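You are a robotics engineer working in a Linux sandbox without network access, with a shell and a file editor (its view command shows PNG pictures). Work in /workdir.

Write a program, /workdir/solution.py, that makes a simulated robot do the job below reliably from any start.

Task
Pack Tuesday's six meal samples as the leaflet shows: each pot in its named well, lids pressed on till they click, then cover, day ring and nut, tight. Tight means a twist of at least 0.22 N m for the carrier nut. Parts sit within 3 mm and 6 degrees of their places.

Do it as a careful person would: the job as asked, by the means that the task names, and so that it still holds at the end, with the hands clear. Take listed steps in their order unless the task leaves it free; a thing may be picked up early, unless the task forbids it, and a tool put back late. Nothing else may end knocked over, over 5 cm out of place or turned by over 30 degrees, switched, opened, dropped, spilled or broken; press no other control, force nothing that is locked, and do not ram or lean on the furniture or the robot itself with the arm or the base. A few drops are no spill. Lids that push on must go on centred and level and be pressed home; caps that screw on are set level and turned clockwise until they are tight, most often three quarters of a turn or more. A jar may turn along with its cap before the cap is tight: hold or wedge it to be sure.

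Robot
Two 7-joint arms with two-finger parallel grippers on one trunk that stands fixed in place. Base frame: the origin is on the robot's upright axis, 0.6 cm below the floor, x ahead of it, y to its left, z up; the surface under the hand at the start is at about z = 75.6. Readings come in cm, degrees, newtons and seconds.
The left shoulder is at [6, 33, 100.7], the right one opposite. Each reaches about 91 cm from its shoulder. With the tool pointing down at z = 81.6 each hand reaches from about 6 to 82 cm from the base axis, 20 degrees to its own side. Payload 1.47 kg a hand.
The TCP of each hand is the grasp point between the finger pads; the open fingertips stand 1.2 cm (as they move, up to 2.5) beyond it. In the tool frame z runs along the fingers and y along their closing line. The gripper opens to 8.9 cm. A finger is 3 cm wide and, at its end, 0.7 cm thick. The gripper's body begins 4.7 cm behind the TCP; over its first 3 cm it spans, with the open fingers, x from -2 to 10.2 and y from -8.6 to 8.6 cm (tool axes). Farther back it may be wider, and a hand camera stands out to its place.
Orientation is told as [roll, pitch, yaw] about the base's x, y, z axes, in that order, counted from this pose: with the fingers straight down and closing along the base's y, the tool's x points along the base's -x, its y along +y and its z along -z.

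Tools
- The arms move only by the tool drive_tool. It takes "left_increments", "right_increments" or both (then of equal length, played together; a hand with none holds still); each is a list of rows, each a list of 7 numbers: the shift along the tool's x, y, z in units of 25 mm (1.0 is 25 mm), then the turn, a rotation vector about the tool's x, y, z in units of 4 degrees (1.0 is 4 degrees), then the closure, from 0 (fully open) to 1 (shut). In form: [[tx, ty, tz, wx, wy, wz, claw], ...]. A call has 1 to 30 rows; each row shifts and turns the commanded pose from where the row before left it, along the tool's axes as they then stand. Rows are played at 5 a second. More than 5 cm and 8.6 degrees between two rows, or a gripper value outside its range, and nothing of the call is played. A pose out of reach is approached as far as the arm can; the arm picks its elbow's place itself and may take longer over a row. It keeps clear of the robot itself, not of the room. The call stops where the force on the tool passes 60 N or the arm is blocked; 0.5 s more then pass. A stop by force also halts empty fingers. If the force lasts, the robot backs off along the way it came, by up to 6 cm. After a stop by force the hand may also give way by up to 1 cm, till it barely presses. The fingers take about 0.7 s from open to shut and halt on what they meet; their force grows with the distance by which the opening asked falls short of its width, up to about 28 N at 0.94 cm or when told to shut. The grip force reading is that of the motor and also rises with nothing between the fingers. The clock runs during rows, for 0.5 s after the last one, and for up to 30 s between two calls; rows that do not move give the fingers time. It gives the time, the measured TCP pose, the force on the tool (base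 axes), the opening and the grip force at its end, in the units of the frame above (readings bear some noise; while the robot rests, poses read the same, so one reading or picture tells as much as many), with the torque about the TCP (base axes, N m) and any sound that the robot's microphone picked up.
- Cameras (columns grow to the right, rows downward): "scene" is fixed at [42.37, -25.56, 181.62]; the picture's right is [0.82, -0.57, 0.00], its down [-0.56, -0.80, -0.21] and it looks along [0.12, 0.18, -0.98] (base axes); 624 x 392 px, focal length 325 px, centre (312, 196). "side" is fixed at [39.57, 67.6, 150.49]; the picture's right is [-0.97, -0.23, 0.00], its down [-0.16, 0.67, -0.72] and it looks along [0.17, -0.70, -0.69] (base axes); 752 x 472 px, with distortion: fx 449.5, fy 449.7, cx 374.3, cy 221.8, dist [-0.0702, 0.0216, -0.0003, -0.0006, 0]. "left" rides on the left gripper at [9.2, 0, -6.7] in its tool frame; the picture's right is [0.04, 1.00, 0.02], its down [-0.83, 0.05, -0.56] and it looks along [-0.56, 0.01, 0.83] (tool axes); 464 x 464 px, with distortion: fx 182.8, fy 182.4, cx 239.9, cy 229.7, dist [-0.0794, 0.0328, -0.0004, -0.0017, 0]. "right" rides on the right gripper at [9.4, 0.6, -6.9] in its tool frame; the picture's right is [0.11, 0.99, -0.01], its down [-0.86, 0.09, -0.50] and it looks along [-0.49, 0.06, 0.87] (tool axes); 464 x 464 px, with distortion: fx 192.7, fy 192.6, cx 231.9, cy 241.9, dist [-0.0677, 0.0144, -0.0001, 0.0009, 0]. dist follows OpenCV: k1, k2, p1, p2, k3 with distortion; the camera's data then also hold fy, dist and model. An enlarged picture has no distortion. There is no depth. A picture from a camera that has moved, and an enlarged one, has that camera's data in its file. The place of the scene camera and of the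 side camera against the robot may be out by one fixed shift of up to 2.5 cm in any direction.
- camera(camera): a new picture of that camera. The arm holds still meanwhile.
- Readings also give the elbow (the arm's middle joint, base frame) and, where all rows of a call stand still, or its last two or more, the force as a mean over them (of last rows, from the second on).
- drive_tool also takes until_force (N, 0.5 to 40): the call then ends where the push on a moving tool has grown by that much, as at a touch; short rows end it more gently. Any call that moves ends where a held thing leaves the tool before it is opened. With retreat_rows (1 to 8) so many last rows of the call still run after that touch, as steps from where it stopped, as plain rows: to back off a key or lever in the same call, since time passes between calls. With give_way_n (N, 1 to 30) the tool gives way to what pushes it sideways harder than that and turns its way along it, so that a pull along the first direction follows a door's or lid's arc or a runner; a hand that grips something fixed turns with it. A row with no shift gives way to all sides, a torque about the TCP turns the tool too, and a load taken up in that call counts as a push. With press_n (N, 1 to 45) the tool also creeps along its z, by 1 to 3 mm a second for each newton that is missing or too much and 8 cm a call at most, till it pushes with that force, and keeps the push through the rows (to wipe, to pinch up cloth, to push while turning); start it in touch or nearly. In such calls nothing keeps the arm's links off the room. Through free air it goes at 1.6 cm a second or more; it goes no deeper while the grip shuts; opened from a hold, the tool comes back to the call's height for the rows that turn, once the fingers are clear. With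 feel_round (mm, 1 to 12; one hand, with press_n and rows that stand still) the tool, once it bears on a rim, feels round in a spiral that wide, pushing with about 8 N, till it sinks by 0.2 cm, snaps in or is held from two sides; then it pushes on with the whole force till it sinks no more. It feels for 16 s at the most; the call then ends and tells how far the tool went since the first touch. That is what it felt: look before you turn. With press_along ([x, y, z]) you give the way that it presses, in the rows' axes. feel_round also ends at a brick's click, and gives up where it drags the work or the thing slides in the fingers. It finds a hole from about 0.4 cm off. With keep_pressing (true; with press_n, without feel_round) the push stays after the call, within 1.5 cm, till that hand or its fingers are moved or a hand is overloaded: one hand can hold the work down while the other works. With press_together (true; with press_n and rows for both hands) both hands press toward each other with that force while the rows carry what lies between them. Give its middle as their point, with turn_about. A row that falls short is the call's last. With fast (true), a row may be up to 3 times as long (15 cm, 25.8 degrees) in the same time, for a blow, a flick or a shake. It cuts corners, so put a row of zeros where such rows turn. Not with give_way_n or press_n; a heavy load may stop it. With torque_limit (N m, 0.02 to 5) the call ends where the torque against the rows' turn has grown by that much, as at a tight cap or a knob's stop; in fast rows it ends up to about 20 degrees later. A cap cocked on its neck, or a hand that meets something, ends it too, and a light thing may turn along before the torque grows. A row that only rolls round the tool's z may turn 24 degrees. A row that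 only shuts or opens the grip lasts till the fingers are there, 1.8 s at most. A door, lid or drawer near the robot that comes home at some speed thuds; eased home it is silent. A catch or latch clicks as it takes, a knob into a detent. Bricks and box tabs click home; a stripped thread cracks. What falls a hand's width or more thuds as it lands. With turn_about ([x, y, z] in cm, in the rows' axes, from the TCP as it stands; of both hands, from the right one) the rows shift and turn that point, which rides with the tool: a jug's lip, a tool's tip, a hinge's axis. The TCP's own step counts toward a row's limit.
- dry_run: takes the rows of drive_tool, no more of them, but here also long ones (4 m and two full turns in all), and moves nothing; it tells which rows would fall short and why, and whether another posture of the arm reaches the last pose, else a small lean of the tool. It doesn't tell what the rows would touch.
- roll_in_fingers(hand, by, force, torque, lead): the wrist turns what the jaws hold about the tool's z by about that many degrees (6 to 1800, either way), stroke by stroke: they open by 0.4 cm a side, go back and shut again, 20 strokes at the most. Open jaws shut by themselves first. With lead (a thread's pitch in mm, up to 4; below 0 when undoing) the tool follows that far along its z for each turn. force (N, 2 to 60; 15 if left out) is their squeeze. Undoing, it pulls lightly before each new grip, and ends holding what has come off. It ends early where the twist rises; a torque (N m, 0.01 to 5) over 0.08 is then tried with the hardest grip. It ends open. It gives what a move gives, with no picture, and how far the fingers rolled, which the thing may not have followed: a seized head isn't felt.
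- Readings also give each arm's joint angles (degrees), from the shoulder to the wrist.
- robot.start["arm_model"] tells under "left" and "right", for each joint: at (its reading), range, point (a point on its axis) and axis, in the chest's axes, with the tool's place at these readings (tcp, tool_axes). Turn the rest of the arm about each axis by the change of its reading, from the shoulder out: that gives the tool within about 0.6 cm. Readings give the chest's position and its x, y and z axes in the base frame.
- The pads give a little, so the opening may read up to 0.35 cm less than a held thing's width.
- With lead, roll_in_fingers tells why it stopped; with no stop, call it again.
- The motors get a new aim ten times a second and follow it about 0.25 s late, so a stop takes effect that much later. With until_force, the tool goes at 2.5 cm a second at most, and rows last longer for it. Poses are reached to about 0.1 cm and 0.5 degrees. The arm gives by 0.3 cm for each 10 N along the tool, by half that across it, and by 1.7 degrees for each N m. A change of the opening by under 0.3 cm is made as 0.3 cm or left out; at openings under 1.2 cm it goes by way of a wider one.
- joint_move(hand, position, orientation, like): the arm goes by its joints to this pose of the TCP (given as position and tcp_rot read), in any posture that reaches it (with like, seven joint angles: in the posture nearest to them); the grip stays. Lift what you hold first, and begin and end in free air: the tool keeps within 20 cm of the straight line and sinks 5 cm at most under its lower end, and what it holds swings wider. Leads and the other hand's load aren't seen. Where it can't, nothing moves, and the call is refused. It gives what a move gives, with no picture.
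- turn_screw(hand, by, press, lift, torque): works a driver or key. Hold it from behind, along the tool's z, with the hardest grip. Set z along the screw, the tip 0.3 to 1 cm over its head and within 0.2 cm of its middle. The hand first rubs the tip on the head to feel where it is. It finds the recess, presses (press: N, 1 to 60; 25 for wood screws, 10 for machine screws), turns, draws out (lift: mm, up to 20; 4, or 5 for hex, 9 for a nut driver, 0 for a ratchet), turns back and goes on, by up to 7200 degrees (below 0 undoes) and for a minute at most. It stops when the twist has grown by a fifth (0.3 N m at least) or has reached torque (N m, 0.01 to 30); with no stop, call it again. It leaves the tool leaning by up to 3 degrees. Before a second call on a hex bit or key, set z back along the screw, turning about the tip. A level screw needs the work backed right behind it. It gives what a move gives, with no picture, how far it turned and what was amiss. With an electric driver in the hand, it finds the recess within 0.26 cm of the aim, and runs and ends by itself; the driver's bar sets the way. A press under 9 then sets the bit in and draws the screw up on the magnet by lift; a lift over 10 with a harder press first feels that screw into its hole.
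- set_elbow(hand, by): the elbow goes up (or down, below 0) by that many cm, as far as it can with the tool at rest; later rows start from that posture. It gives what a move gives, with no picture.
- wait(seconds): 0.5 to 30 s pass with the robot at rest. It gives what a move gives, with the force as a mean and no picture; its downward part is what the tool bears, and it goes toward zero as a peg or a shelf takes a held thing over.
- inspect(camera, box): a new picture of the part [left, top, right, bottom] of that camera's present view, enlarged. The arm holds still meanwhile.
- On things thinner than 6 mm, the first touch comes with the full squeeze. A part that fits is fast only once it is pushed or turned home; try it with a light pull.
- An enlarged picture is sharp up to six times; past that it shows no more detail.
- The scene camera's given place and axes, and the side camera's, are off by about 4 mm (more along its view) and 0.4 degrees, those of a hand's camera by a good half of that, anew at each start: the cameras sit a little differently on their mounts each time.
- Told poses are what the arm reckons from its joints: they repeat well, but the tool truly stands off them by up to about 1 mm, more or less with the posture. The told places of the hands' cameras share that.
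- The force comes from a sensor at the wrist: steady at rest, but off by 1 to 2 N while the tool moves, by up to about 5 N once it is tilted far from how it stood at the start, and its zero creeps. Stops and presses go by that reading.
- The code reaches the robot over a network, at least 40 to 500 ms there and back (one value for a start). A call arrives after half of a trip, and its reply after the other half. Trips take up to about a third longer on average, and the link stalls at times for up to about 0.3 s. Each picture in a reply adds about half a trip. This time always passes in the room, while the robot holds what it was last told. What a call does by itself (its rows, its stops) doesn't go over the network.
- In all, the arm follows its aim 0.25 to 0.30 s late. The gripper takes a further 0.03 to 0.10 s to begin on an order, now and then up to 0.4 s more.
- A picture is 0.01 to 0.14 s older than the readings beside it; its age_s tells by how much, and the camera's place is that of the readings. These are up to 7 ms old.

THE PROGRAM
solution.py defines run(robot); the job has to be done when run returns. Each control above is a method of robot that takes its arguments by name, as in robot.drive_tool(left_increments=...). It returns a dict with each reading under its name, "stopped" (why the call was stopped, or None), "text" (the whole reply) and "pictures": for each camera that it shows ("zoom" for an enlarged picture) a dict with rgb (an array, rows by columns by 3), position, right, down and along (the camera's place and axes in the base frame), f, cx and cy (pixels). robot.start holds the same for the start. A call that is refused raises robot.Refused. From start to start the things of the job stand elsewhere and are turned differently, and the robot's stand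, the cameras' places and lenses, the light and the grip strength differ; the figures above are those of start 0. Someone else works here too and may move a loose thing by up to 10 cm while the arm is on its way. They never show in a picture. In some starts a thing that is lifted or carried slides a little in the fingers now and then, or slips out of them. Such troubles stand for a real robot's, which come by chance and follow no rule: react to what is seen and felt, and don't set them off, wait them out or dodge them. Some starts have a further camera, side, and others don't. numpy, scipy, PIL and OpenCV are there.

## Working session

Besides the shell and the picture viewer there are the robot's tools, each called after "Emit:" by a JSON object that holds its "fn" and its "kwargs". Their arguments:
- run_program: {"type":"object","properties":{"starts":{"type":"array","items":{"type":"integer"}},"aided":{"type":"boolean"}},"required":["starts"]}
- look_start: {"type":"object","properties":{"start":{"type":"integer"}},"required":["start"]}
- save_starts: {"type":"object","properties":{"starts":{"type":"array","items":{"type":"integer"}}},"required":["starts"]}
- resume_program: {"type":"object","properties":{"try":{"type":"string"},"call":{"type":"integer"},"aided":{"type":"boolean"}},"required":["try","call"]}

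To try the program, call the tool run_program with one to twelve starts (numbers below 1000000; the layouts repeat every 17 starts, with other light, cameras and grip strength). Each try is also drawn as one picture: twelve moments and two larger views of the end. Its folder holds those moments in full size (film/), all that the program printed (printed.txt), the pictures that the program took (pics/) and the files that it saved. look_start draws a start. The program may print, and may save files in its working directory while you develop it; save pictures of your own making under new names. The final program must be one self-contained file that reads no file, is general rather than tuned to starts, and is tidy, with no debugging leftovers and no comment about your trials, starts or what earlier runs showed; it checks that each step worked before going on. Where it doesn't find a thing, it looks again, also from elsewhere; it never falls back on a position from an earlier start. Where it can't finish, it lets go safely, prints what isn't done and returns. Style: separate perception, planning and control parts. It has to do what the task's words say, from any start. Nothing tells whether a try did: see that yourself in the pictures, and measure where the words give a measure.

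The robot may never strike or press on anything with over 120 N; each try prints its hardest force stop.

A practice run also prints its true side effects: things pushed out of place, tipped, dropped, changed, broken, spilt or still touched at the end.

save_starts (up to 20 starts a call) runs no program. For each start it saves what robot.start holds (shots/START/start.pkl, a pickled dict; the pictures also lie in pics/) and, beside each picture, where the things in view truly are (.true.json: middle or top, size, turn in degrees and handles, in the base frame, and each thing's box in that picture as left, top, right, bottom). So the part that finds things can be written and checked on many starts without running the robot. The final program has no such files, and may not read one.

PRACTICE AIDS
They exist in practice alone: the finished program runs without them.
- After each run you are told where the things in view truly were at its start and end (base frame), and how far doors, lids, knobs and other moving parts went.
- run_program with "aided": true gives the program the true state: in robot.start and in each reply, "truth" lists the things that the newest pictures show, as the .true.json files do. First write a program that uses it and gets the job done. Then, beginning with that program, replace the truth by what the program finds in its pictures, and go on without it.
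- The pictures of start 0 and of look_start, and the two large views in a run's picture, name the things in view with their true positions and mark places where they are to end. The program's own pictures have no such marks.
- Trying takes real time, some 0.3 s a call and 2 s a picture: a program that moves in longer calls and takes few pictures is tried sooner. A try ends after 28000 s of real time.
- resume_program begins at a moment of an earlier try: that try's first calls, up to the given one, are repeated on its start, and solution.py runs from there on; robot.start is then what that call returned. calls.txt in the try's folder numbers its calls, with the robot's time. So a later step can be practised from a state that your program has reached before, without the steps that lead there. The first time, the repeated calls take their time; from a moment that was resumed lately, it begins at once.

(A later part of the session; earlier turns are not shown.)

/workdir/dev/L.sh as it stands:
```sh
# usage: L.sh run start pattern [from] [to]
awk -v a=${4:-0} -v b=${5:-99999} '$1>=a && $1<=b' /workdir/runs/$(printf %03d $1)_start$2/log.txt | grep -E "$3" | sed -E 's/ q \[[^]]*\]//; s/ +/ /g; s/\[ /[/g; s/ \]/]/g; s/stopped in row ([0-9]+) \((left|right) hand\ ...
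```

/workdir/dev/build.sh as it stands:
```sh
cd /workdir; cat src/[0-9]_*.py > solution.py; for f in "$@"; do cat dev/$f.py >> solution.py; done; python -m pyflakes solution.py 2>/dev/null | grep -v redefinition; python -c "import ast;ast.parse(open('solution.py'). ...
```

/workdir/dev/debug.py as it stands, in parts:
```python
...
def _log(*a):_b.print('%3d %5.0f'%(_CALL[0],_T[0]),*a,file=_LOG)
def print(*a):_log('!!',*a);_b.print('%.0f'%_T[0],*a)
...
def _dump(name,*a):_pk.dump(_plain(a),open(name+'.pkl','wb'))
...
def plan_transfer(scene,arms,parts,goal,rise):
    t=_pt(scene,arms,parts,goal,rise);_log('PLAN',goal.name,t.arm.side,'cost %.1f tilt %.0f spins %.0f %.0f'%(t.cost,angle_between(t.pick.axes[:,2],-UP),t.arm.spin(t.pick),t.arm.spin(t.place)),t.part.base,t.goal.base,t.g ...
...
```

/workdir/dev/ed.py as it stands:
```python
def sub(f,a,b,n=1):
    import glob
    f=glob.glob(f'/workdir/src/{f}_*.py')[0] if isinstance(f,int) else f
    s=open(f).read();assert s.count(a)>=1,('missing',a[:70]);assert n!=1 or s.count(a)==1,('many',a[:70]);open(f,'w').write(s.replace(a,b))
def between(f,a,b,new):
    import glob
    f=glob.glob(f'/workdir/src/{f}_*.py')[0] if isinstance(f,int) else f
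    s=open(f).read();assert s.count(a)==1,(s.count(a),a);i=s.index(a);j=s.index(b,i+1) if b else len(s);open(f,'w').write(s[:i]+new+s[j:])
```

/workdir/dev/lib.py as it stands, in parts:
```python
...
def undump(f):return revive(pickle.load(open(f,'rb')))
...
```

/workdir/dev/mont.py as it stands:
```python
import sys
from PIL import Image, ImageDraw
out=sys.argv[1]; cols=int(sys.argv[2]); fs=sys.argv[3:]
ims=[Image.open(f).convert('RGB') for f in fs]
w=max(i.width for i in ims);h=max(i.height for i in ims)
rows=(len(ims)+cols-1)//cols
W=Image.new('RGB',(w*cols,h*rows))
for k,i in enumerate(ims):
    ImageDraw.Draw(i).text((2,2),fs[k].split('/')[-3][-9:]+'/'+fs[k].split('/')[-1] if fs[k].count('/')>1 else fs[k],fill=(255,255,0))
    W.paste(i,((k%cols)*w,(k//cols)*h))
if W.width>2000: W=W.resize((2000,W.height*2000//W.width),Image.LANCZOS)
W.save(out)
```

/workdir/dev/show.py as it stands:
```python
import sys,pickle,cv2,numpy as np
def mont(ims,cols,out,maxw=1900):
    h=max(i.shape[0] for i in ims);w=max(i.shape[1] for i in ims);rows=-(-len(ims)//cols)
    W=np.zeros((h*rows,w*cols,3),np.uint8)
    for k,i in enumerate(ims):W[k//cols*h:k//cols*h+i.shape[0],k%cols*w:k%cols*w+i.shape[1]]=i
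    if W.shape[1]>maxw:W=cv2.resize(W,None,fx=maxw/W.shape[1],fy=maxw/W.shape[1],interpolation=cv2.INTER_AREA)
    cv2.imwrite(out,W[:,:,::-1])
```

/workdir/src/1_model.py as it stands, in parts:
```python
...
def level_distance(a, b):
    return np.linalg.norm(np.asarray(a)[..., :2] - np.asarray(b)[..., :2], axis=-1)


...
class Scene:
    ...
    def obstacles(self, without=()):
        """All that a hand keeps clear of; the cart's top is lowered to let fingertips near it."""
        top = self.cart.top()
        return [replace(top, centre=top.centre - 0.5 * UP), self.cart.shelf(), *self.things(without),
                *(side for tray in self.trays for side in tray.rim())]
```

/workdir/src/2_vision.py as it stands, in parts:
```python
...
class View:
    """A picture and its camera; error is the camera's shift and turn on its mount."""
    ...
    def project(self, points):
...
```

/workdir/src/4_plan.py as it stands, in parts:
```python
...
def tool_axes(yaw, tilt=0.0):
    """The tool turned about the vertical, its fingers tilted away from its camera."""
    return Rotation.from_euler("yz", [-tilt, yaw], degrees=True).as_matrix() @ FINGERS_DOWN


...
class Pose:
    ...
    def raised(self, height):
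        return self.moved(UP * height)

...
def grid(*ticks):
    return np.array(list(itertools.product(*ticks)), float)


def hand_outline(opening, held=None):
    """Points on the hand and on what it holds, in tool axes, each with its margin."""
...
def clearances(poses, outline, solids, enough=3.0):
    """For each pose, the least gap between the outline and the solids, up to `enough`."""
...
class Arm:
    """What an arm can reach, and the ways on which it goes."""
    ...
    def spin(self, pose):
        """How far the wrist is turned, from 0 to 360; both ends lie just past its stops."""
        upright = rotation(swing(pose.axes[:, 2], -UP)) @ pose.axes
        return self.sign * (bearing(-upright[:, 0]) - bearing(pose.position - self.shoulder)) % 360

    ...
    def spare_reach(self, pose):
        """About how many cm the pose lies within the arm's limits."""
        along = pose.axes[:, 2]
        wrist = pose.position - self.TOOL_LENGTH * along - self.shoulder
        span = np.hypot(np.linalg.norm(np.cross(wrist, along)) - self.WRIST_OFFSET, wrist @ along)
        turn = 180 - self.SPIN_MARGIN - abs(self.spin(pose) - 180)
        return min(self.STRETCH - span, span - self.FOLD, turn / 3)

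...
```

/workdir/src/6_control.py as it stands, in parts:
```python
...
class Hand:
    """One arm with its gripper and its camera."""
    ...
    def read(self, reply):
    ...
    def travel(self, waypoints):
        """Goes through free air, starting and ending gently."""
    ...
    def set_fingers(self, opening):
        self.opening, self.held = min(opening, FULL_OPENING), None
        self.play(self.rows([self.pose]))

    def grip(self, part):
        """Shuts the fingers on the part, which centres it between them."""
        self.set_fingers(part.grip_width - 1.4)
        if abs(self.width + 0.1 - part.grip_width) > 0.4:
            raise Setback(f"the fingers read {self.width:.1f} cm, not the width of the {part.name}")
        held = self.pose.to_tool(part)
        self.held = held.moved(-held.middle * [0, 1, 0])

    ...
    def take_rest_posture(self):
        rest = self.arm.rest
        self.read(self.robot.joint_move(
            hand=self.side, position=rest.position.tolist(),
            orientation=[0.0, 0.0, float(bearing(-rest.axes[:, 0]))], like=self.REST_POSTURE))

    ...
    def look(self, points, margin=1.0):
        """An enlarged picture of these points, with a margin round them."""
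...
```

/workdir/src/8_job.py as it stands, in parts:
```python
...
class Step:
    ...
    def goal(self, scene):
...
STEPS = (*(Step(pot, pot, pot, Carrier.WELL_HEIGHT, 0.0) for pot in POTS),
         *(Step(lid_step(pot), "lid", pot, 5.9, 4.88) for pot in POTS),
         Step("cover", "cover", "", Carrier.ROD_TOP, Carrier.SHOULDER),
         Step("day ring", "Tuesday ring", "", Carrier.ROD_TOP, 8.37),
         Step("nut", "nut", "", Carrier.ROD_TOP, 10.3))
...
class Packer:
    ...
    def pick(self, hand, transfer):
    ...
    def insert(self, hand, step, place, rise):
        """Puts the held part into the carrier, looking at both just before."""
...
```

```bash
cd /workdir && bash dev/L.sh 11 19 'CAL'; bash dev/L.sh 11 19 'FIT|ASM|lower|PLAN' 105 160; bash dev/L.sh 11 23 'PLAN|!!' | tail -5; grep -B4 -m1 "clear way" runs/011_start23/log.txt | cut -c1-150;  grep -B4 -m1 "clear way" runs/011_start25/log.txt | cut -c1-150
```

```text
 14 29 CAL [46.79 12.97 76.8] 35.6 0.933 [0.15 0.03 0.33 -0.05 -0.04 0.47] sup 0.94
 21 45 CAL [46.73 13.05 76.8] 35.7 0.933 [0.01 -0.14 -0.2 -0.03 0.17 -0.24] sup 0.93
105 193 l feel<lower [41.23 9.05 83.88] F [-0.2 -0.4 -0.3] Tz 0.0 w 4.88
106 195 l feel<lower [41.34 9.1 81.91] F [-1. -0.1 3.7] Tz -0.02 w 4.88
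110 199 ASM track_carrier<check_seat [0.01 -0.02 0. -0.06] sup 0.76 304 [46.78 12.98 76.8] 35.5
110 199 FIT check_seat carrots [-0.04 0.01 0.02 -0. 0. 0.] sup 0.88 134 [41.21 9.05 76.83]
110 199 FIT check_seat carrots [-0.04 0. 0.03 -0.2 -0.05 -0.] sup 0.89 134 [41.21 9.04 76.83]
110 199 PLAN mash right cost 0.3 tilt 0 spins 70 37 [49.5 -20.6 76.14] [47.43 6.22 76.8] True
113 206 FIT pick mash [-0.02 -0.07 -0.03 -0. -0. -0.] sup 0.85 153 [49.48 -20.67 76.11]
119 217 FIT check_grasp mash [-0.02 -0.01 0.04 0.07 -0.14 0.] sup 0.92 146 [47.51 6.18 80.13]
119 217 ASM track_carrier<insert [-0.07 0.05 -0. 0.19] sup 0.83 302 [46.71 13.03 76.8] 35.6
120 218 r feel<lower [47.33 6.23 83.8] F [-0.1 0. -1.] Tz 0.0 w 4.84
121 220 r feel<lower [47.42 6.33 83.12] F [-0.2 -0.3 -0.5] Tz 0.01 w 4.84 TOUCH 6
123 222 FIT check_grasp mash [-0.05 0.02 -0.05 -0.25 0.03 -0.] sup 0.93 144 [47.4 6.4 80.53]
123 222 ASM track_carrier<insert [0.02 -0. -0.01 0.06] sup 0.83 316 [46.73 13.03 76.8] 35.7
124 223 r feel<lower [47.38 6.27 83.88] F [0. 0. -0.7] Tz -0.01 w 4.84
125 225 r feel<lower [47.32 6.24 83.12] F [0.1 -0.3 -0.5] Tz 0.01 w 4.84 TOUCH 6
127 226 FIT check_grasp mash [0.03 0.01 -0. -0.04 0.1 -0.] sup 0.89 142 [47.31 6.27 80.52]
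127 226 ASM track_carrier<insert [-0. 0. -0. -0.01] sup 0.80 302 [46.73 13.04 76.8] 35.7
128 228 r feel<lower [47.45 6.25 83.75] F [0.5 0.1 -0.6] Tz 0.0 w 4.84
129 230 r feel<lower [47.38 6.23 83.06] F [-0.7 -1.7 0.8] Tz 0.08 w 4.84 TOUCH 7
132 235 FIT check_grasp mash [-0.02 -0.04 0.03 0.63 -0.52 0.01] sup 0.79 146 [48.39 -6.49 79.14]
133 237 r feel<lower [48.46 -6.44 82.36] F [0. 0.2 -0.7] Tz 0.01 w 4.84
134 239 r feel<lower [48.55 -6.39 81.2] F [-0.6 -0.5 2.9] Tz -0.01 w 4.84
139 246 ASM find_assembly<survey [-0.02 0.01 0. -0.18] sup 0.89 943 [46.7 13.04 76.8] 35.5
156 278 PLAN mash left cost 0.3 tilt 0 spins 73 39 [48.55 -6.32 76.16] [47.36 6.28 76.8] True
158 288 FIT pick mash [-0.01 -0.04 -0.03 0. -0. 0.] sup 0.92 153 [48.54 -6.36 76.13]
210 418 PLAN lid right cost 0.5 tilt 0 spins 97 99 [43.49 20.17 75.59] [62.29 4.25 81.29] True
212 430 !! lid on the stew: the right hand has no clear way
232 469 PLAN lid right cost 0.5 tilt 0 spins 97 99 [43.48 20.15 75.55] [62.22 4.2 81.29] True
232 469 !! lid on the stew: the right hand has no clear way
234 481 !! Not done: lid on the stew, lid on the soup, lid on the berries, lid on the carrots, lid on the mash, cover, day ring, nut
169   326 l shift<press_lid [61.81 -3.41 87.82] F [ 0.1 -0.5 -0.6] Tz 0.01 w 0.0 q [ 11  50  37  66 -29  72 -96]
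169   326 STEP lid on the stew
169   326 PLAN lid right cost 0.5 tilt 0 spins 97 99 [43.49 20.13 75.56] [62.29  4.22 81.29] True
170   330 l travel<rest [ 36.12  42.1  100.  ] F [ 0.2 -0.2 -0.5] Tz 0.01 w 0.0 q [ -38  -33   17  140   10   72 -136]
170   330 !! lid on the stew: the right hand has no clear way
169   298 l shift<push_down [50.29 10.35 84.66] F [-4.4  3.4 41.8] Tz 0.01 w 0.0 q [-13  18  41 120 -17  45 -98] heard: snap
170   299 l shift<press_lid [50.29 10.3  87.35] F [-0.1  0.1 -0.7] Tz 0.03 w 0.0 q [ -13   16   43  118  -14   51 -100]
170   299 STEP lid on the soup
170   299 PLAN lid left cost 1.1 tilt 10 spins 60 125 [ 38.02 -21.68  75.22] [47.03  3.81 80.8 ] True
170   299 !! lid on the soup: the left hand has no clear way
```

```bash
cd /workdir && grep -E "^ *(121|125) " runs/011_start19/calls.txt | cut -c1-600; ls runs/011_start19/film; python dev/mont.py out/a.png 3 runs/011_start19/{119_check_grasp,119_asm,123_check_grasp}.jpg
```

```text
121 220.2 s drive_tool
125 225.1 s drive_tool
00_0s.png
01_27s.png
02_52s.png
03_79s.png
04_106s.png
05_135s.png
06_164s.png
07_206s.png
08_257s.png
09_321s.png
10_401s.png
11_496s.png
```

View /workdir/out/a.png

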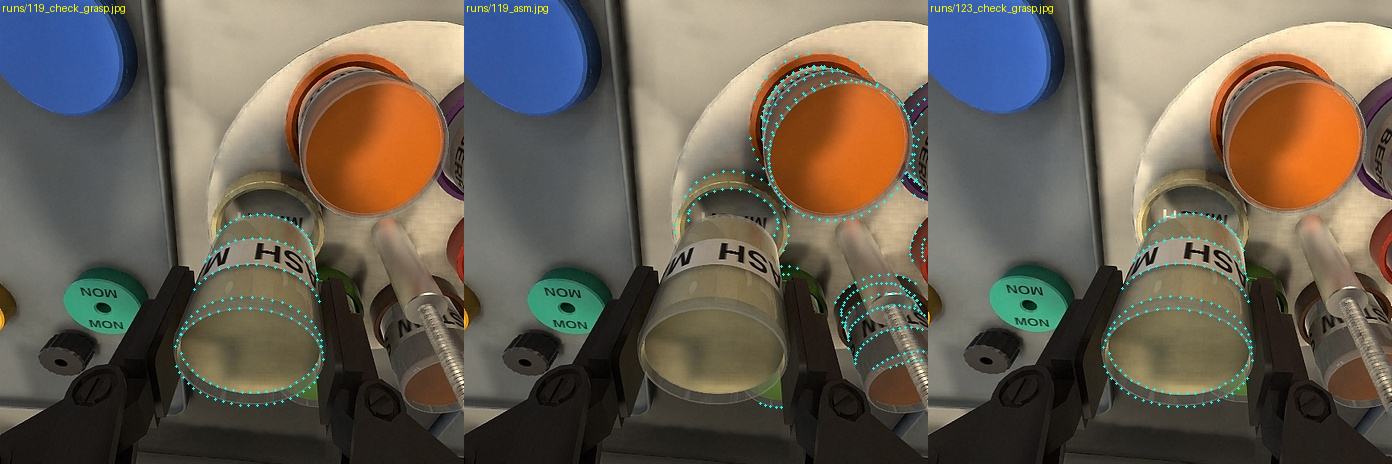

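```bash
cd /workdir && cat > dev/x1.py <<'E'

def run(robot):
    h=Hand(robot,'right')
    print(h.pose.position,h.pose.axes[:,1],h.force,h.torque)
    c=1-(4.93-1.4)/8.9
    for i in range(9):
        h.read(robot.drive_tool(right_increments=[[0,0,.1,0,0,0,c]]))
        F,T=h.force,h.torque
        print(h.pose.position,F,T,'at',100*np.cross(F,T)/(F@F))
        if F[2]>14:break
    for cam in('scene','side','left'):
        robot.camera(camera=cam)
    v=View(robot.camera(camera='side')['pictures']['side']);u=v.project(h.pose.position)
    robot.inspect(camera='side',box=[int(u[0]-70),int(u[1]-70),int(u[0]+70),int(u[1]+50)])
E
bash dev/build.sh debug x1
```

```text
(no output)
```

Emit:
{"fn": "resume_program", "kwargs": {"try": "011_start19", "call": 120, "aided": true}}

```text
start 19: the program ran to its end; ended at 227 s after 14 calls; force stops 0; side effects: samples mash is still touched; samples base is still touched; picture: runs/012_start19/film.png
truly, at the start (base frame, cm): sample carrier middle [46.7, 13.0, 81.5], turned -84.0 degrees; soup sample pot middle [48.5, 37.5, 78.8], turned -133.0 degrees; stew sample pot middle [50.1, 29.4, 78.8], turned -177.0 degrees; peas sample pot middle [48.9, -5.0, 78.8], turned -18.0 degrees; mash sample pot middle [49.5, -20.7, 78.8], turned 52.0 degrees; carrots sample pot middle [47.3, -12.8, 78.8], turned 156.0 degrees; berries sample pot middle [49.3, 47.4, 78.8], turned -23.0 degrees; carrier cover middle [59.7, 35.2, 77.0], turned 96.0 degrees; tuesday ring middle [57.7, -12.2, 76.7], turned -157.0 degrees; sample lid middle [39.7, 31.9, 76.9], turned -86.0 degrees; sample lid middle [41.3, 45.5, 76.9], turned 152.0 degrees; sample lid middle [39.3, 38.8, 76.9], turned 86.0 degrees; sample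 lid middle [41.1, -21.3, 76.9], turned 88.0 degrees; sample lid middle [40.5, -3.9, 76.9], turned 38.0 degrees; sample lid middle [39.9, -13.8, 76.9], turned -179.0 degrees; carrier nut middle [61.0, -6.2, 77.0], turned 141.0 degrees
truly, at the end (base frame, cm): sample carrier middle [46.8, 13.1, 81.5], turned -84.0 degrees; soup sample pot middle [46.1, 19.8, 79.5], turned -97.0 degrees; stew sample pot middle [52.3, 16.9, 79.5], turned 171.0 degrees; peas sample pot middle [53.0, 10.3, 79.5], turned -5.0 degrees; mash sample pot middle [47.5, 6.3, 80.3], turned 112.0 degrees; carrots sample pot middle [41.2, 9.1, 79.5], turned -174.0 degrees; berries sample pot middle [40.6, 15.8, 79.5], turned -83.0 degrees; carrier cover middle [59.7, 35.2, 77.0], turned 96.0 degrees; tuesday ring middle [57.7, -12.2, 76.7], turned -157.0 degrees; sample lid middle [39.7, 31.9, 76.9], turned -86.0 degrees; sample lid middle [41.3, 45.5, 76.9], turned 152.0 degrees; sample lid middle [39.3, 38.8, 76.9], turned 86.0 degrees; sample lid middle [41.1, -21.3, 76.9], turned 88.0 degrees; sample lid middle [40.5, -3.9, 76.9], turned 38.0 degrees; sample lid middle [39.9, -13.8, 76.9], turned -179.0 degrees; carrier nut middle [61.0, -6.2, 77.0], turned 141.0 degrees
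218 [47.32  6.21 83.77] [-0.1   0.99  0.  ] [-0.1  0.  -1. ] [ 0.   -0.01  0.  ]
219 [47.33  6.28 83.55] [ 0.   0.1 -0.8] [-0.01  0.01  0.  ] at [1.23 1.23 0.15]
220 [47.35  6.29 83.31] [ 0.3  0.1 -0.8] [0.   0.05 0.  ] at [ 5.41 -0.    2.03]
221 [47.33  6.26 83.1 ] [ 0.3 -0.5  0.9] [ 0.16  0.04 -0.01] at [-2.7  12.78  8.  ]
222 [47.35  6.27 83.06] [-0.5 -1.2  2.8] [0.29 0.   0.04] at [-0.5   8.73  3.65]
223 [47.41  6.33 82.99] [-1.2 -2.8  5.9] [ 0.56 -0.02  0.11] at [-0.43  7.79  3.61]
224 [47.43  6.38 82.92] [-2.7 -4.1  9.3] [ 0.84 -0.02  0.19] at [-0.54  7.53  3.16]
224 [47.45  6.26 82.81] [-3.4 -6.3  9.5] [ 0.9  -0.04  0.26] at [-0.89  6.67  4.1 ]
225 [47.49  6.22 82.66] [-4.9 -9.6 14.7] [1.15 0.05 0.26] at [-0.97  5.47  3.25]
```

```bash
cd /workdir && cat > dev/x1.py <<'E'

def run(robot):
    L,R=Hand(robot,'left'),Hand(robot,'right')
    L.take_rest_posture();R.take_rest_posture()
    R.travel([Pose(np.array([42,-12,104.]),tool_axes(-90))])
    # left camera looks level at the right gripper
    ax=tool_axes(90,60)
    L.travel([Pose(np.array([42,8,98.]),ax)])
    out=[]
    for o in(8.9,5.0,0.0):
        R.set_fingers(o)
        v=L.look([R.pose.position+[0,0,14],R.pose.position-[0,0,4]],9.5)
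        out.append((v,R.pose,R.width))
    R.set_fingers(5.0)
    R.travel([Pose(np.array([42,-12,104.]),tool_axes(0))])
    out.append((L.look([R.pose.position+[0,0,14],R.pose.position-[0,0,4]],12),R.pose,R.width))
    _dump('grip',out)
E
bash dev/build.sh debug x1; python - <<'E'
import sys;sys.path.insert(0,'dev')
from lib import *
print(tool_axes(90,60),tool_axes(-90,60),Arm('left').spin(Pose(np.array([42,8,98.]),tool_axes(-90,60))))
E
```

```text
[[-0.   -1.    0.  ]
 [-0.5   0.    0.87]
 [-0.87  0.   -0.5 ]] [[-0.    1.    0.  ]
 [ 0.5   0.   -0.87]
 [-0.87  0.   -0.5 ]] 304.7778313663639
```

```bash
cd /workdir && sed -i 's/ax=tool_axes(90,60)/ax=tool_axes(-90,58)/; s/\[42,8,98.\]/[42,14,112.]/; s/\[42,-12,104.\]/[42,-16,103.]/g' dev/x1.py && bash dev/build.sh debug x1
```

```text
(no output)
```

Emit:
{"fn": "resume_program", "kwargs": {"try": "011_start19", "call": 2, "aided": true}}

```text
start 19: the program ran to its end; ended at 28 s after 16 calls; force stops 0; side effects: none; picture: runs/013_start19/film.png
truly, at the start (base frame, cm): sample carrier middle [46.7, 13.0, 81.5], turned -84.0 degrees; soup sample pot middle [48.5, 37.5, 78.8], turned -133.0 degrees; stew sample pot middle [50.1, 29.4, 78.8], turned -177.0 degrees; peas sample pot middle [48.9, -5.0, 78.8], turned -18.0 degrees; mash sample pot middle [49.5, -20.7, 78.8], turned 52.0 degrees; carrots sample pot middle [47.3, -12.8, 78.8], turned 156.0 degrees; berries sample pot middle [49.3, 47.4, 78.8], turned -23.0 degrees; carrier cover middle [59.7, 35.2, 77.0], turned 96.0 degrees; tuesday ring middle [57.7, -12.2, 76.7], turned -157.0 degrees; sample lid middle [39.7, 31.9, 76.9], turned -86.0 degrees; sample lid middle [41.3, 45.5, 76.9], turned 152.0 degrees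; sample lid middle [39.3, 38.8, 76.9], turned 86.0 degrees; sample lid middle [41.1, -21.3, 76.9], turned 88.0 degrees; sample lid middle [40.5, -3.9, 76.9], turned 38.0 degrees; sample lid middle [39.9, -13.8, 76.9], turned -179.0 degrees; carrier nut middle [61.0, -6.2, 77.0], turned 141.0 degrees
truly, at the end (base frame, cm): sample carrier middle [46.7, 13.0, 81.5], turned -84.0 degrees; soup sample pot middle [48.5, 37.5, 78.8], turned -133.0 degrees; stew sample pot middle [50.1, 29.4, 78.8], turned -177.0 degrees; peas sample pot middle [48.9, -5.0, 78.8], turned -18.0 degrees; mash sample pot middle [49.5, -20.7, 78.8], turned 52.0 degrees; carrots sample pot middle [47.3, -12.8, 78.8], turned 156.0 degrees; berries sample pot middle [49.3, 47.4, 78.8], turned -23.0 degrees; carrier cover middle [59.7, 35.2, 77.0], turned 96.0 degrees; tuesday ring middle [57.7, -12.2, 76.7], turned -157.0 degrees; sample lid middle [39.7, 31.9, 76.9], turned -86.0 degrees; sample lid middle [41.3, 45.5, 76.9], turned 152.0 degrees; sample lid middle [39.3, 38.8, 76.9], turned 86.0 degrees; sample lid middle [41.1, -21.3, 76.9], turned 88.0 degrees; sample lid middle [40.5, -3.9, 76.9], turned 38.0 degrees; sample lid middle [39.9, -13.8, 76.9], turned -179.0 degrees; carrier nut middle [61.0, -6.2, 77.0], turned 141.0 degrees
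```

```bash
cd /workdir && cat > dev/t3.py <<'E'
from lib import *
out=undump(sorted(glob.glob('runs/*/grip.pkl'))[-1])[0];ims=[]
for v,pose,w in out:
    im=cv2.resize(v.picture['rgb'],None,fx=1.6,fy=1.6,interpolation=cv2.INTER_CUBIC);im=(255*(im/255.)**.5).astype(np.uint8)
    o=hand_outline(w)
    for u in v.project(o[:,:3]@pose.axes.T+pose.position)*1.6:cv2.circle(im,(int(u[0]),int(u[1])),2,(0,255,255),-1)
    ims.append(im[:,:,::-1])
cv2.imwrite('out/a.png',np.vstack([np.hstack(ims[:2]),np.hstack(ims[2:])]))
E
python dev/t3.py
```

```text
(no output)
```

View /workdir/out/a.png

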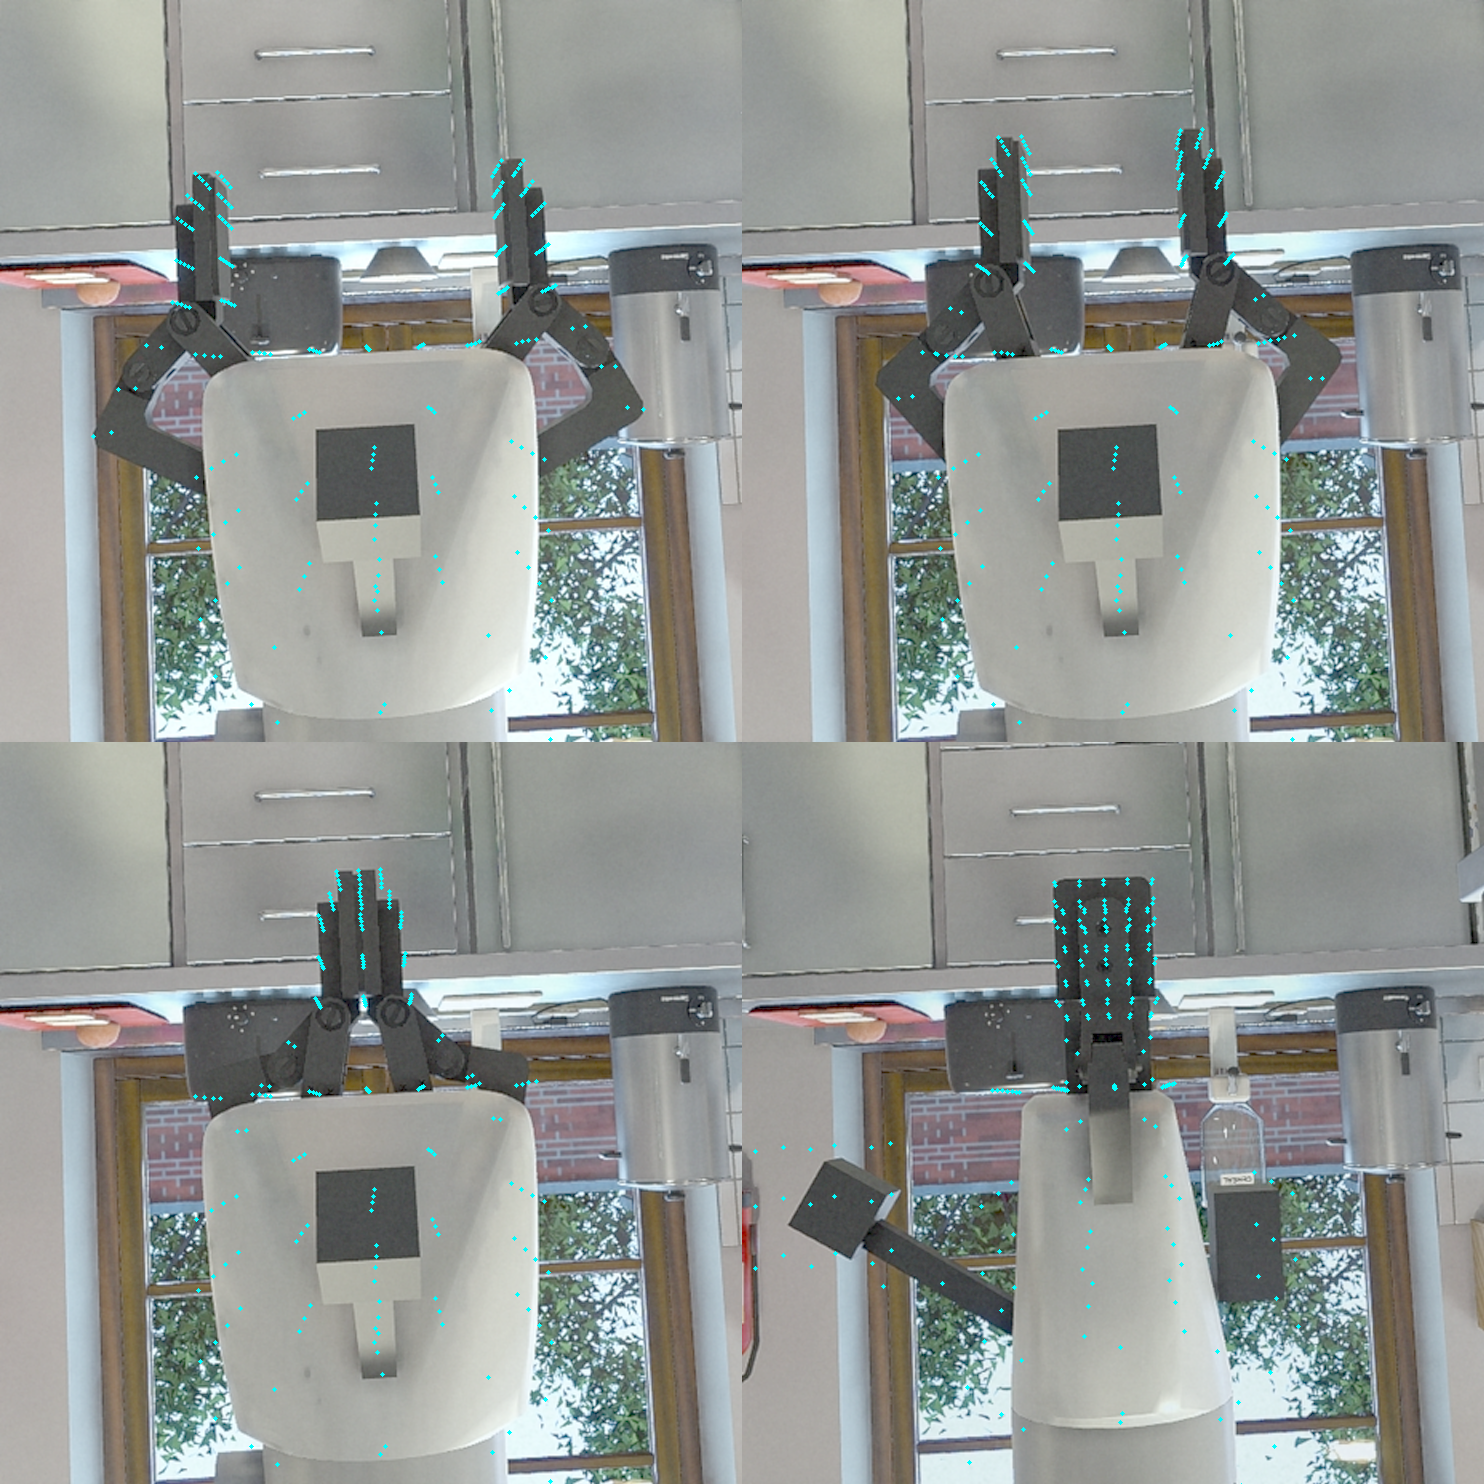

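```bash
cd /workdir/dev && python - <<'E'
from ed import *
between(4,'''    for back, thick in ((0.0, 0.7), (0.7, 0.95)''','''    for back in (14.5, 17''','''    for back, thick in ((0.0, 0.7), (0.9, 1.2), (1.9, 1.3), (3.0, 1.35), (4.0, 1.5)):
        points.append(grid(across, (-half - thick, -half, half, half + thick), [tip - back], [0.0]))
    elbow = np.interp(opening, (0, 5, 8.9), (5.4, 7.3, 8.6)), np.interp(opening, (0, 5, 8.9), (-3.4, -4.6, -6.7))
    for y, z in [*np.linspace((half + 1.5, tip - 4.0), elbow, 6)[1:], (elbow[0] - 1, elbow[1] - 2)]:
        points.append(grid((-0.5, 0.5), (-y, y), [z], [0.35]))
    points += [grid(np.linspace(-2, 2, 4), np.linspace(-4.8, 4.8, 8), [-4.6], [0.6]),
               grid((-2.3, 0, 2.3), (-4.8, 0, 4.8), [-6.3], [0.6]),
               grid((-5.8, -2.5, 0.5, 3.5), (-5, 0, 5), (-8, -10, -12), [0.4]),
               grid((8, 10, 11.8), (-1.6, 0, 1.6), (-6.2, -8, -10), [0.5]),
               grid((6, 8), [0], [-11], [1.5])]
''')
E
cd ..; cat > dev/t4.py <<'E'
from lib import *
for run,side in(('011_start23/169','right'),('011_start25/170','left')):
    sc,err,op,st=undump(f'runs/{run}_state.pkl');step=[s for s in STEPS if s.name==st][0];goal=step.goal(sc)
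    parts=sorted((p for p in sc.loose if p.name==step.part),key=lambda p:level_distance(p.base,goal.base))
    arms=[Arm('left'),Arm('right')];t=plan_transfer(sc,arms,parts,goal,3);a=t.arm
    print(a.side,t.pick.position,a.spin(t.pick),a.spare_reach(t.pick),a.spare_reach(t.pick.raised(3.3)),[round(a.spare_reach(t.pick.raised(h)),1) for h in(6,9,12,16)])
    o=hand_outline(6.8);so=[*sc.obstacles(),a.other_at_rest]
    for w in(0,6.8):print([clearances([t.pick.raised(h)],hand_outline(w),so)[0].round(1) for h in(3.3,6,9,12,16)],clearances([a.rest],hand_outline(w),so))
    print(sc.cart)
E
python dev/t4.py; grep -E "^ *[0-9]+ +[0-9]+ r " runs/011_start23/log.txt | awk '$1<171' | tail -1
```

```text
right [43.49 20.13 77.95] 96.79526951399163 5.537966389673926 5.331350457999214 [np.float64(5.0), np.float64(4.5), np.float64(3.9), np.float64(2.8)]
[np.float64(1.6), np.float64(1.4), np.float64(-0.5), np.float64(-2.5), np.float64(-2.5)] [3.]
[np.float64(2.2), np.float64(1.4), np.float64(-0.5), np.float64(-2.5), np.float64(-2.5)] [3.]
Cart(front=array([37.85,  2.03, 75.08]), yaw=np.float64(-3.5))
left [ 38.02 -21.68  77.63] 59.644201930510384 7.211629313852001 7.018067048064353 [np.float64(6.7), np.float64(6.2), np.float64(5.6), np.float64(4.5)]
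[np.float64(0.3), np.float64(0.3), np.float64(-0.1), np.float64(-0.1), np.float64(-0.1)] [3.]
[np.float64(0.3), np.float64(0.3), np.float64(-0.1), np.float64(-0.5), np.float64(-2.2)] [3.]
Cart(front=array([33.95,  4.53, 74.69]), yaw=np.float64(-1.0))
145   289 r travel<rest [ 35.93 -41.98  99.94] F [-0.3 -0.5  0.5] Tz 0.0 w 6.24 q [ -38  -34   17  140   10   72 -136]
```

```bash
cd /workdir && python - <<'E'
import cv2,numpy as np
ims=[cv2.resize(cv2.imread(f'shots/{s}/pics/000_scene.png'),(390,245)) for s in range(16)]
cv2.imwrite('out/a.png',np.vstack([np.hstack(ims[i:i+4]) for i in range(0,16,4)]))
E
```

```text
(no output)
```

View /workdir/out/a.png

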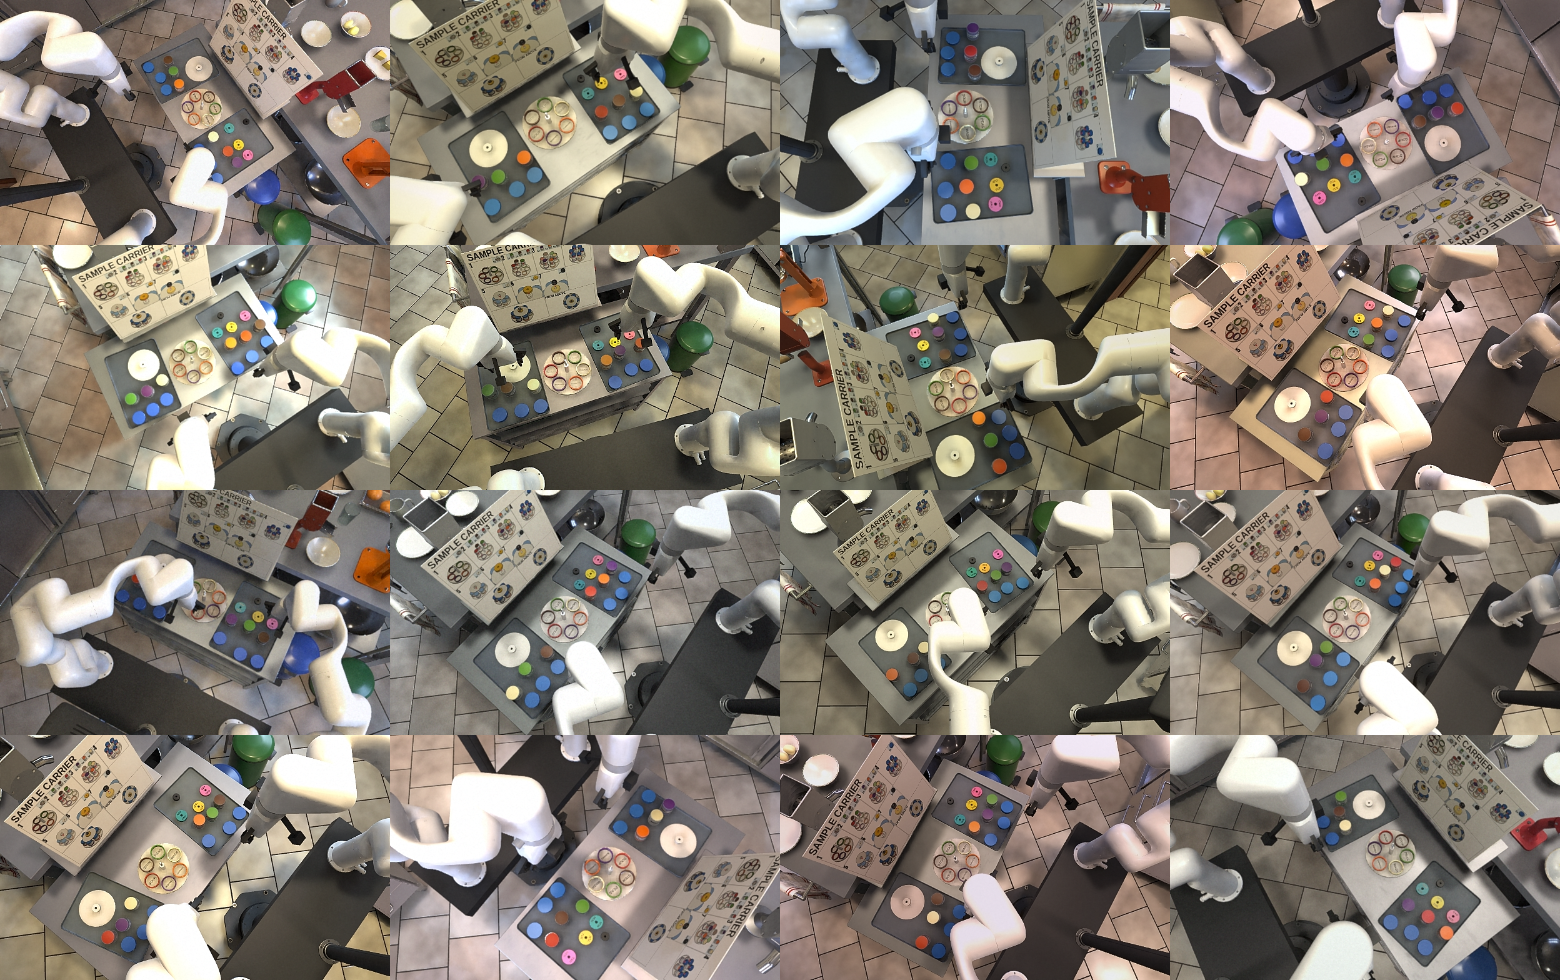

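```bash
cd /workdir && W=200 bash dev/L.sh 11 21 . 282 308; grep -E "^30[68]|^310" runs/011_start21/log.txt | cut -c1-200; cat > dev/x1.py <<'E'

def run(robot):
    h=Hand(robot,'left');o=1-4.7/8.9
    def D(rows,**k):
        r=robot.drive_tool(left_increments=rows,**k);h.read(r);_log('   holder',r['right_ft_force'],'T',h.torque);return h.stopped
    total=0
    for s in range(14):
        D([[0,0,0,0,0,0,1]])
        a=20 if s<7 else 8
        st=D([[0,0,.125*a/360/2.5,0,0,a/4,1]]*(200//a),torque_limit=.08)
        if st:
            for i in range(16):
                D([[0,0,0,0,0,.5,1]])
                if abs(h.torque[2])>.6:break
            D([[0,0,0,0,0,0,o]])
            break
        D([[0,0,0,0,0,0,o]]+[[0,0,0,0,0,-5,o]]*10)
E
bash dev/build.sh debug x1
```

```text
282 511 ASM track_carrier<check_seat [-0.01 0.02 0.02 -0.07] sup 0.67 393 [64.98 6.43 76.19] 34.2
282 511 FIT check_seat Tuesday ring [0.03 -0.02 -0.03 -0. -0. 0.] sup 0.92 128 [65.01 6.41 84.53]
282 511 FIT check_seat Tuesday ring [0.06 -0.02 -0.06 -0.01 -0.29 -0.] sup 0.92 129 [65.04 6.41 84.5]
282 511 STEP nut
282 511 PLAN nut right cost 1.3 tilt 20 spins 30 40 [77.17 -18.09 75.52] [64.98 6.43 86.49] True
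283 515 r travel<pick [77.17 -17.99 82.18] F [-0.6 0.1 0.3] Tz 0.0 w 4.17
284 515 FIT pick nut [-0.06 -0. -0.03 0. 0. -0.] sup 0.88 117 [77.1 -18.1 75.49]
285 517 r feel<pick [77. -18.06 80.72] F [-0.1 -0.3 0.3] Tz 0.01 w 4.17
286 519 r feel<pick [77.04 -18.08 78.7] F [-0.3 0.1 0.7] Tz 0.0 w 4.17
287 520 r set_fingers<grip [77.01 -18.09 78.66] F [-0.1 -0.4 0.9] Tz 0.02 w 3.35
288 521 r shift<pick [77.05 -18.02 82.2] F [-0.3 -0.4 -0.2] Tz 0.02 w 3.35
289 525 r travel<insert [64.85 6.37 92.7] F [-0.4 -0.2 -0.4] Tz 0.01 w 3.31
290 525 FIT check_grasp nut [-0.02 0. 0.09 0.06 -0.07 -0.02] sup 0.95 115 [64.99 6.35 89.45]
290 525 ASM track_carrier<insert [-0.04 -0.03 0.01 0.26] sup 0.64 369 [64.94 6.4 76.19] 34.4
291 526 r feel<lower [64.86 6.39 91.42] F [-0.1 0.1 0.] Tz -0.01 w 3.31
292 529 r feel<lower [64.94 6.36 89.85] F [3.5 1.4 0.6] Tz 0.01 w 3.28 TOUCH 9
293 530 r set_fingers<let_go [64.94 6.37 89.84] F [-0.1 -0.1 0.3] Tz 0.0 w 4.21
294 532 r shift<release [64.74 6.4 93.44] F [-0.5 -0.5 -0.1] Tz 0.02 w 4.21
295 532 ASM track_carrier<check_seat [0.02 -0.01 0.01 -0.29] sup 0.61 359 [64.96 6.39 76.19] 34.1
295 532 FIT check_seat nut [0.18 -0. 0.09 0. 0. -0.] sup 0.96 117 [65.14 6.39 86.58]
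295 532 FIT check_seat nut [0.14 0. 0.12 0.02 0.27 0.] sup 0.97 117 [65.1 6.39 86.6]
296 537 r travel<rest [36.2 -42.14 100.23] F [-0.1 0.1 -0.1] Tz 0.0 w 4.21
297 544 l travel<tighten_nut [60.99 11.46 93.97] F [0.7 -0.3 1.4] Tz -0.02 w 4.76
298 545 l travel<tighten_nut [65.17 6.4 92.99] F [0.3 -0.4 0.6] Tz -0.01 w 4.76
299 545 ASM track_carrier<tighten_nut [-0.1 0.13 0.01 0.12] sup 0.63 491 [64.86 6.52 76.19] 34.2
300 552 r travel<tighten_nut [55.53 -19.6 93.81] F [-0.3 -0.3 0.5] Tz -0.02 w 0.0
301 556 r travel<tighten_nut [65.78 -7.61 90.48] F [-0.3 -0.7 0.6] Tz -0.03 w 0.0
302 559 r feel<tighten_nut [65.49 -2.98 86.28] F [-0.1 -0.1 0.4] Tz -0.01 w 0.0
303 561 r feel<tighten_nut [65.57 -3. 85.34] F [-0.3 -0.1 0.6] Tz 0.0 w 0.0 TOUCH 6
304 562 r shift<push_down [65.52 -3.05 85.33] F [0.9 0. 5.7] Tz -0.03 w 0.0
305 563 r shift<push_down [65.5 -3.08 85.31] F [0.7 0.5 11.8] Tz 0.02 w 0.0
306 564 r shift<push_down [65.48 -3.08 85.3] F [1.1 0.7 13.6] Tz -0.01 w 0.0
307 567 l travel<tighten_nut [65.05 6.52 92.46] F [0.5 -0.1 0.7] Tz -0.01 w 4.76
308 569 l feel<tighten_nut [65. 6.46 89.46] F [0.5 -0.3 0.9] Tz -0.01 w 4.76
306   564 r shift<push_down [65.48 -3.08 85.3 ] F [ 1.1  0.7 13.6] Tz -0.01 w 0.0 q [10 40  7 87 48 52 71]
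308   569 l feel<tighten_nut [65.    6.46 89.46] F [ 0.5 -0.3  0.9] Tz -0.01 w 4.76 q [ 31  39 -10  73   7  68 156]
310   576 l screw<tighten_nut [64.92  6.52 89.4 ] F [-3.1 -0.5  4.2] Tz 0.02 w 3.31 q [  8  41  24  73 -16  69 -21]
```

Emit:
{"fn": "resume_program", "kwargs": {"try": "011_start21", "call": 308, "aided": true}}

```text
start 21: the program ran to its end; ended at 683 s after 50 calls; force stops 0; side effects: samples lid is still touched; picture: runs/014_start21/film.png
truly, at the start (base frame, cm): sample carrier middle [64.9, 6.5, 81.2], turned -86.0 degrees; soup sample pot middle [60.9, -21.1, 78.4], turned 126.0 degrees; stew sample pot middle [62.0, -29.9, 78.4], turned 34.0 degrees; peas sample pot middle [64.7, 39.1, 78.4], turned 1.0 degrees; mash sample pot middle [64.5, 22.9, 78.4], turned 118.0 degrees; carrots sample pot middle [62.0, -13.2, 78.4], turned 123.0 degrees; berries sample pot middle [63.8, 31.3, 78.4], turned -74.0 degrees; carrier cover middle [76.4, 27.0, 76.4], turned -47.0 degrees; tuesday ring middle [69.1, -19.2, 76.1], turned -131.0 degrees; sample lid middle [56.3, 26.1, 76.3], turned -68.0 degrees; sample lid middle [55.9, 41.2, 76.3], turned -159.0 degrees; sample lid middle [55.7, 33.9, 76.3], turned -178.0 degrees; sample lid middle [53.6, -29.3, 76.3], turned 57.0 degrees; sample lid middle [50.6, -10.0, 76.3], turned 106.0 degrees; sample lid middle [51.5, -19.1, 76.3], turned -11.0 degrees; carrier nut middle [77.0, -18.0, 76.4], turned -104.0 degrees
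truly, at the end (base frame, cm): sample carrier middle [64.9, 6.5, 81.2], turned -86.0 degrees; soup sample pot middle [64.4, 13.8, 79.1], turned 180.0 degrees; stew sample pot middle [70.9, 10.6, 79.1], turned -20.0 degrees; peas sample pot middle [71.4, 3.2, 79.1], turned -71.0 degrees; mash sample pot middle [65.3, -0.9, 79.1], turned 77.0 degrees; carrots sample pot middle [58.9, 2.4, 79.1], turned 92.0 degrees; berries sample pot middle [58.5, 9.6, 79.1], turned -111.0 degrees; carrier cover middle [64.8, 6.5, 83.6], turned -24.0 degrees; tuesday ring middle [64.8, 6.4, 85.2], turned -65.0 degrees; sample lid middle [70.9, 10.6, 81.7], turned -15.0 degrees; sample lid middle [65.3, -0.9, 81.8], turned 40.0 degrees; sample lid middle [64.4, 13.8, 81.7], turned 63.0 degrees; sample lid middle [58.9, 2.4, 81.7], turned 88.0 degrees; sample lid middle [71.4, 3.2, 81.7], turned -20.0 degrees; sample lid middle [58.5, 9.6, 81.7], turned 43.0 degrees; carrier nut middle [64.9, 6.5, 86.8], turned -144.0 degrees
```

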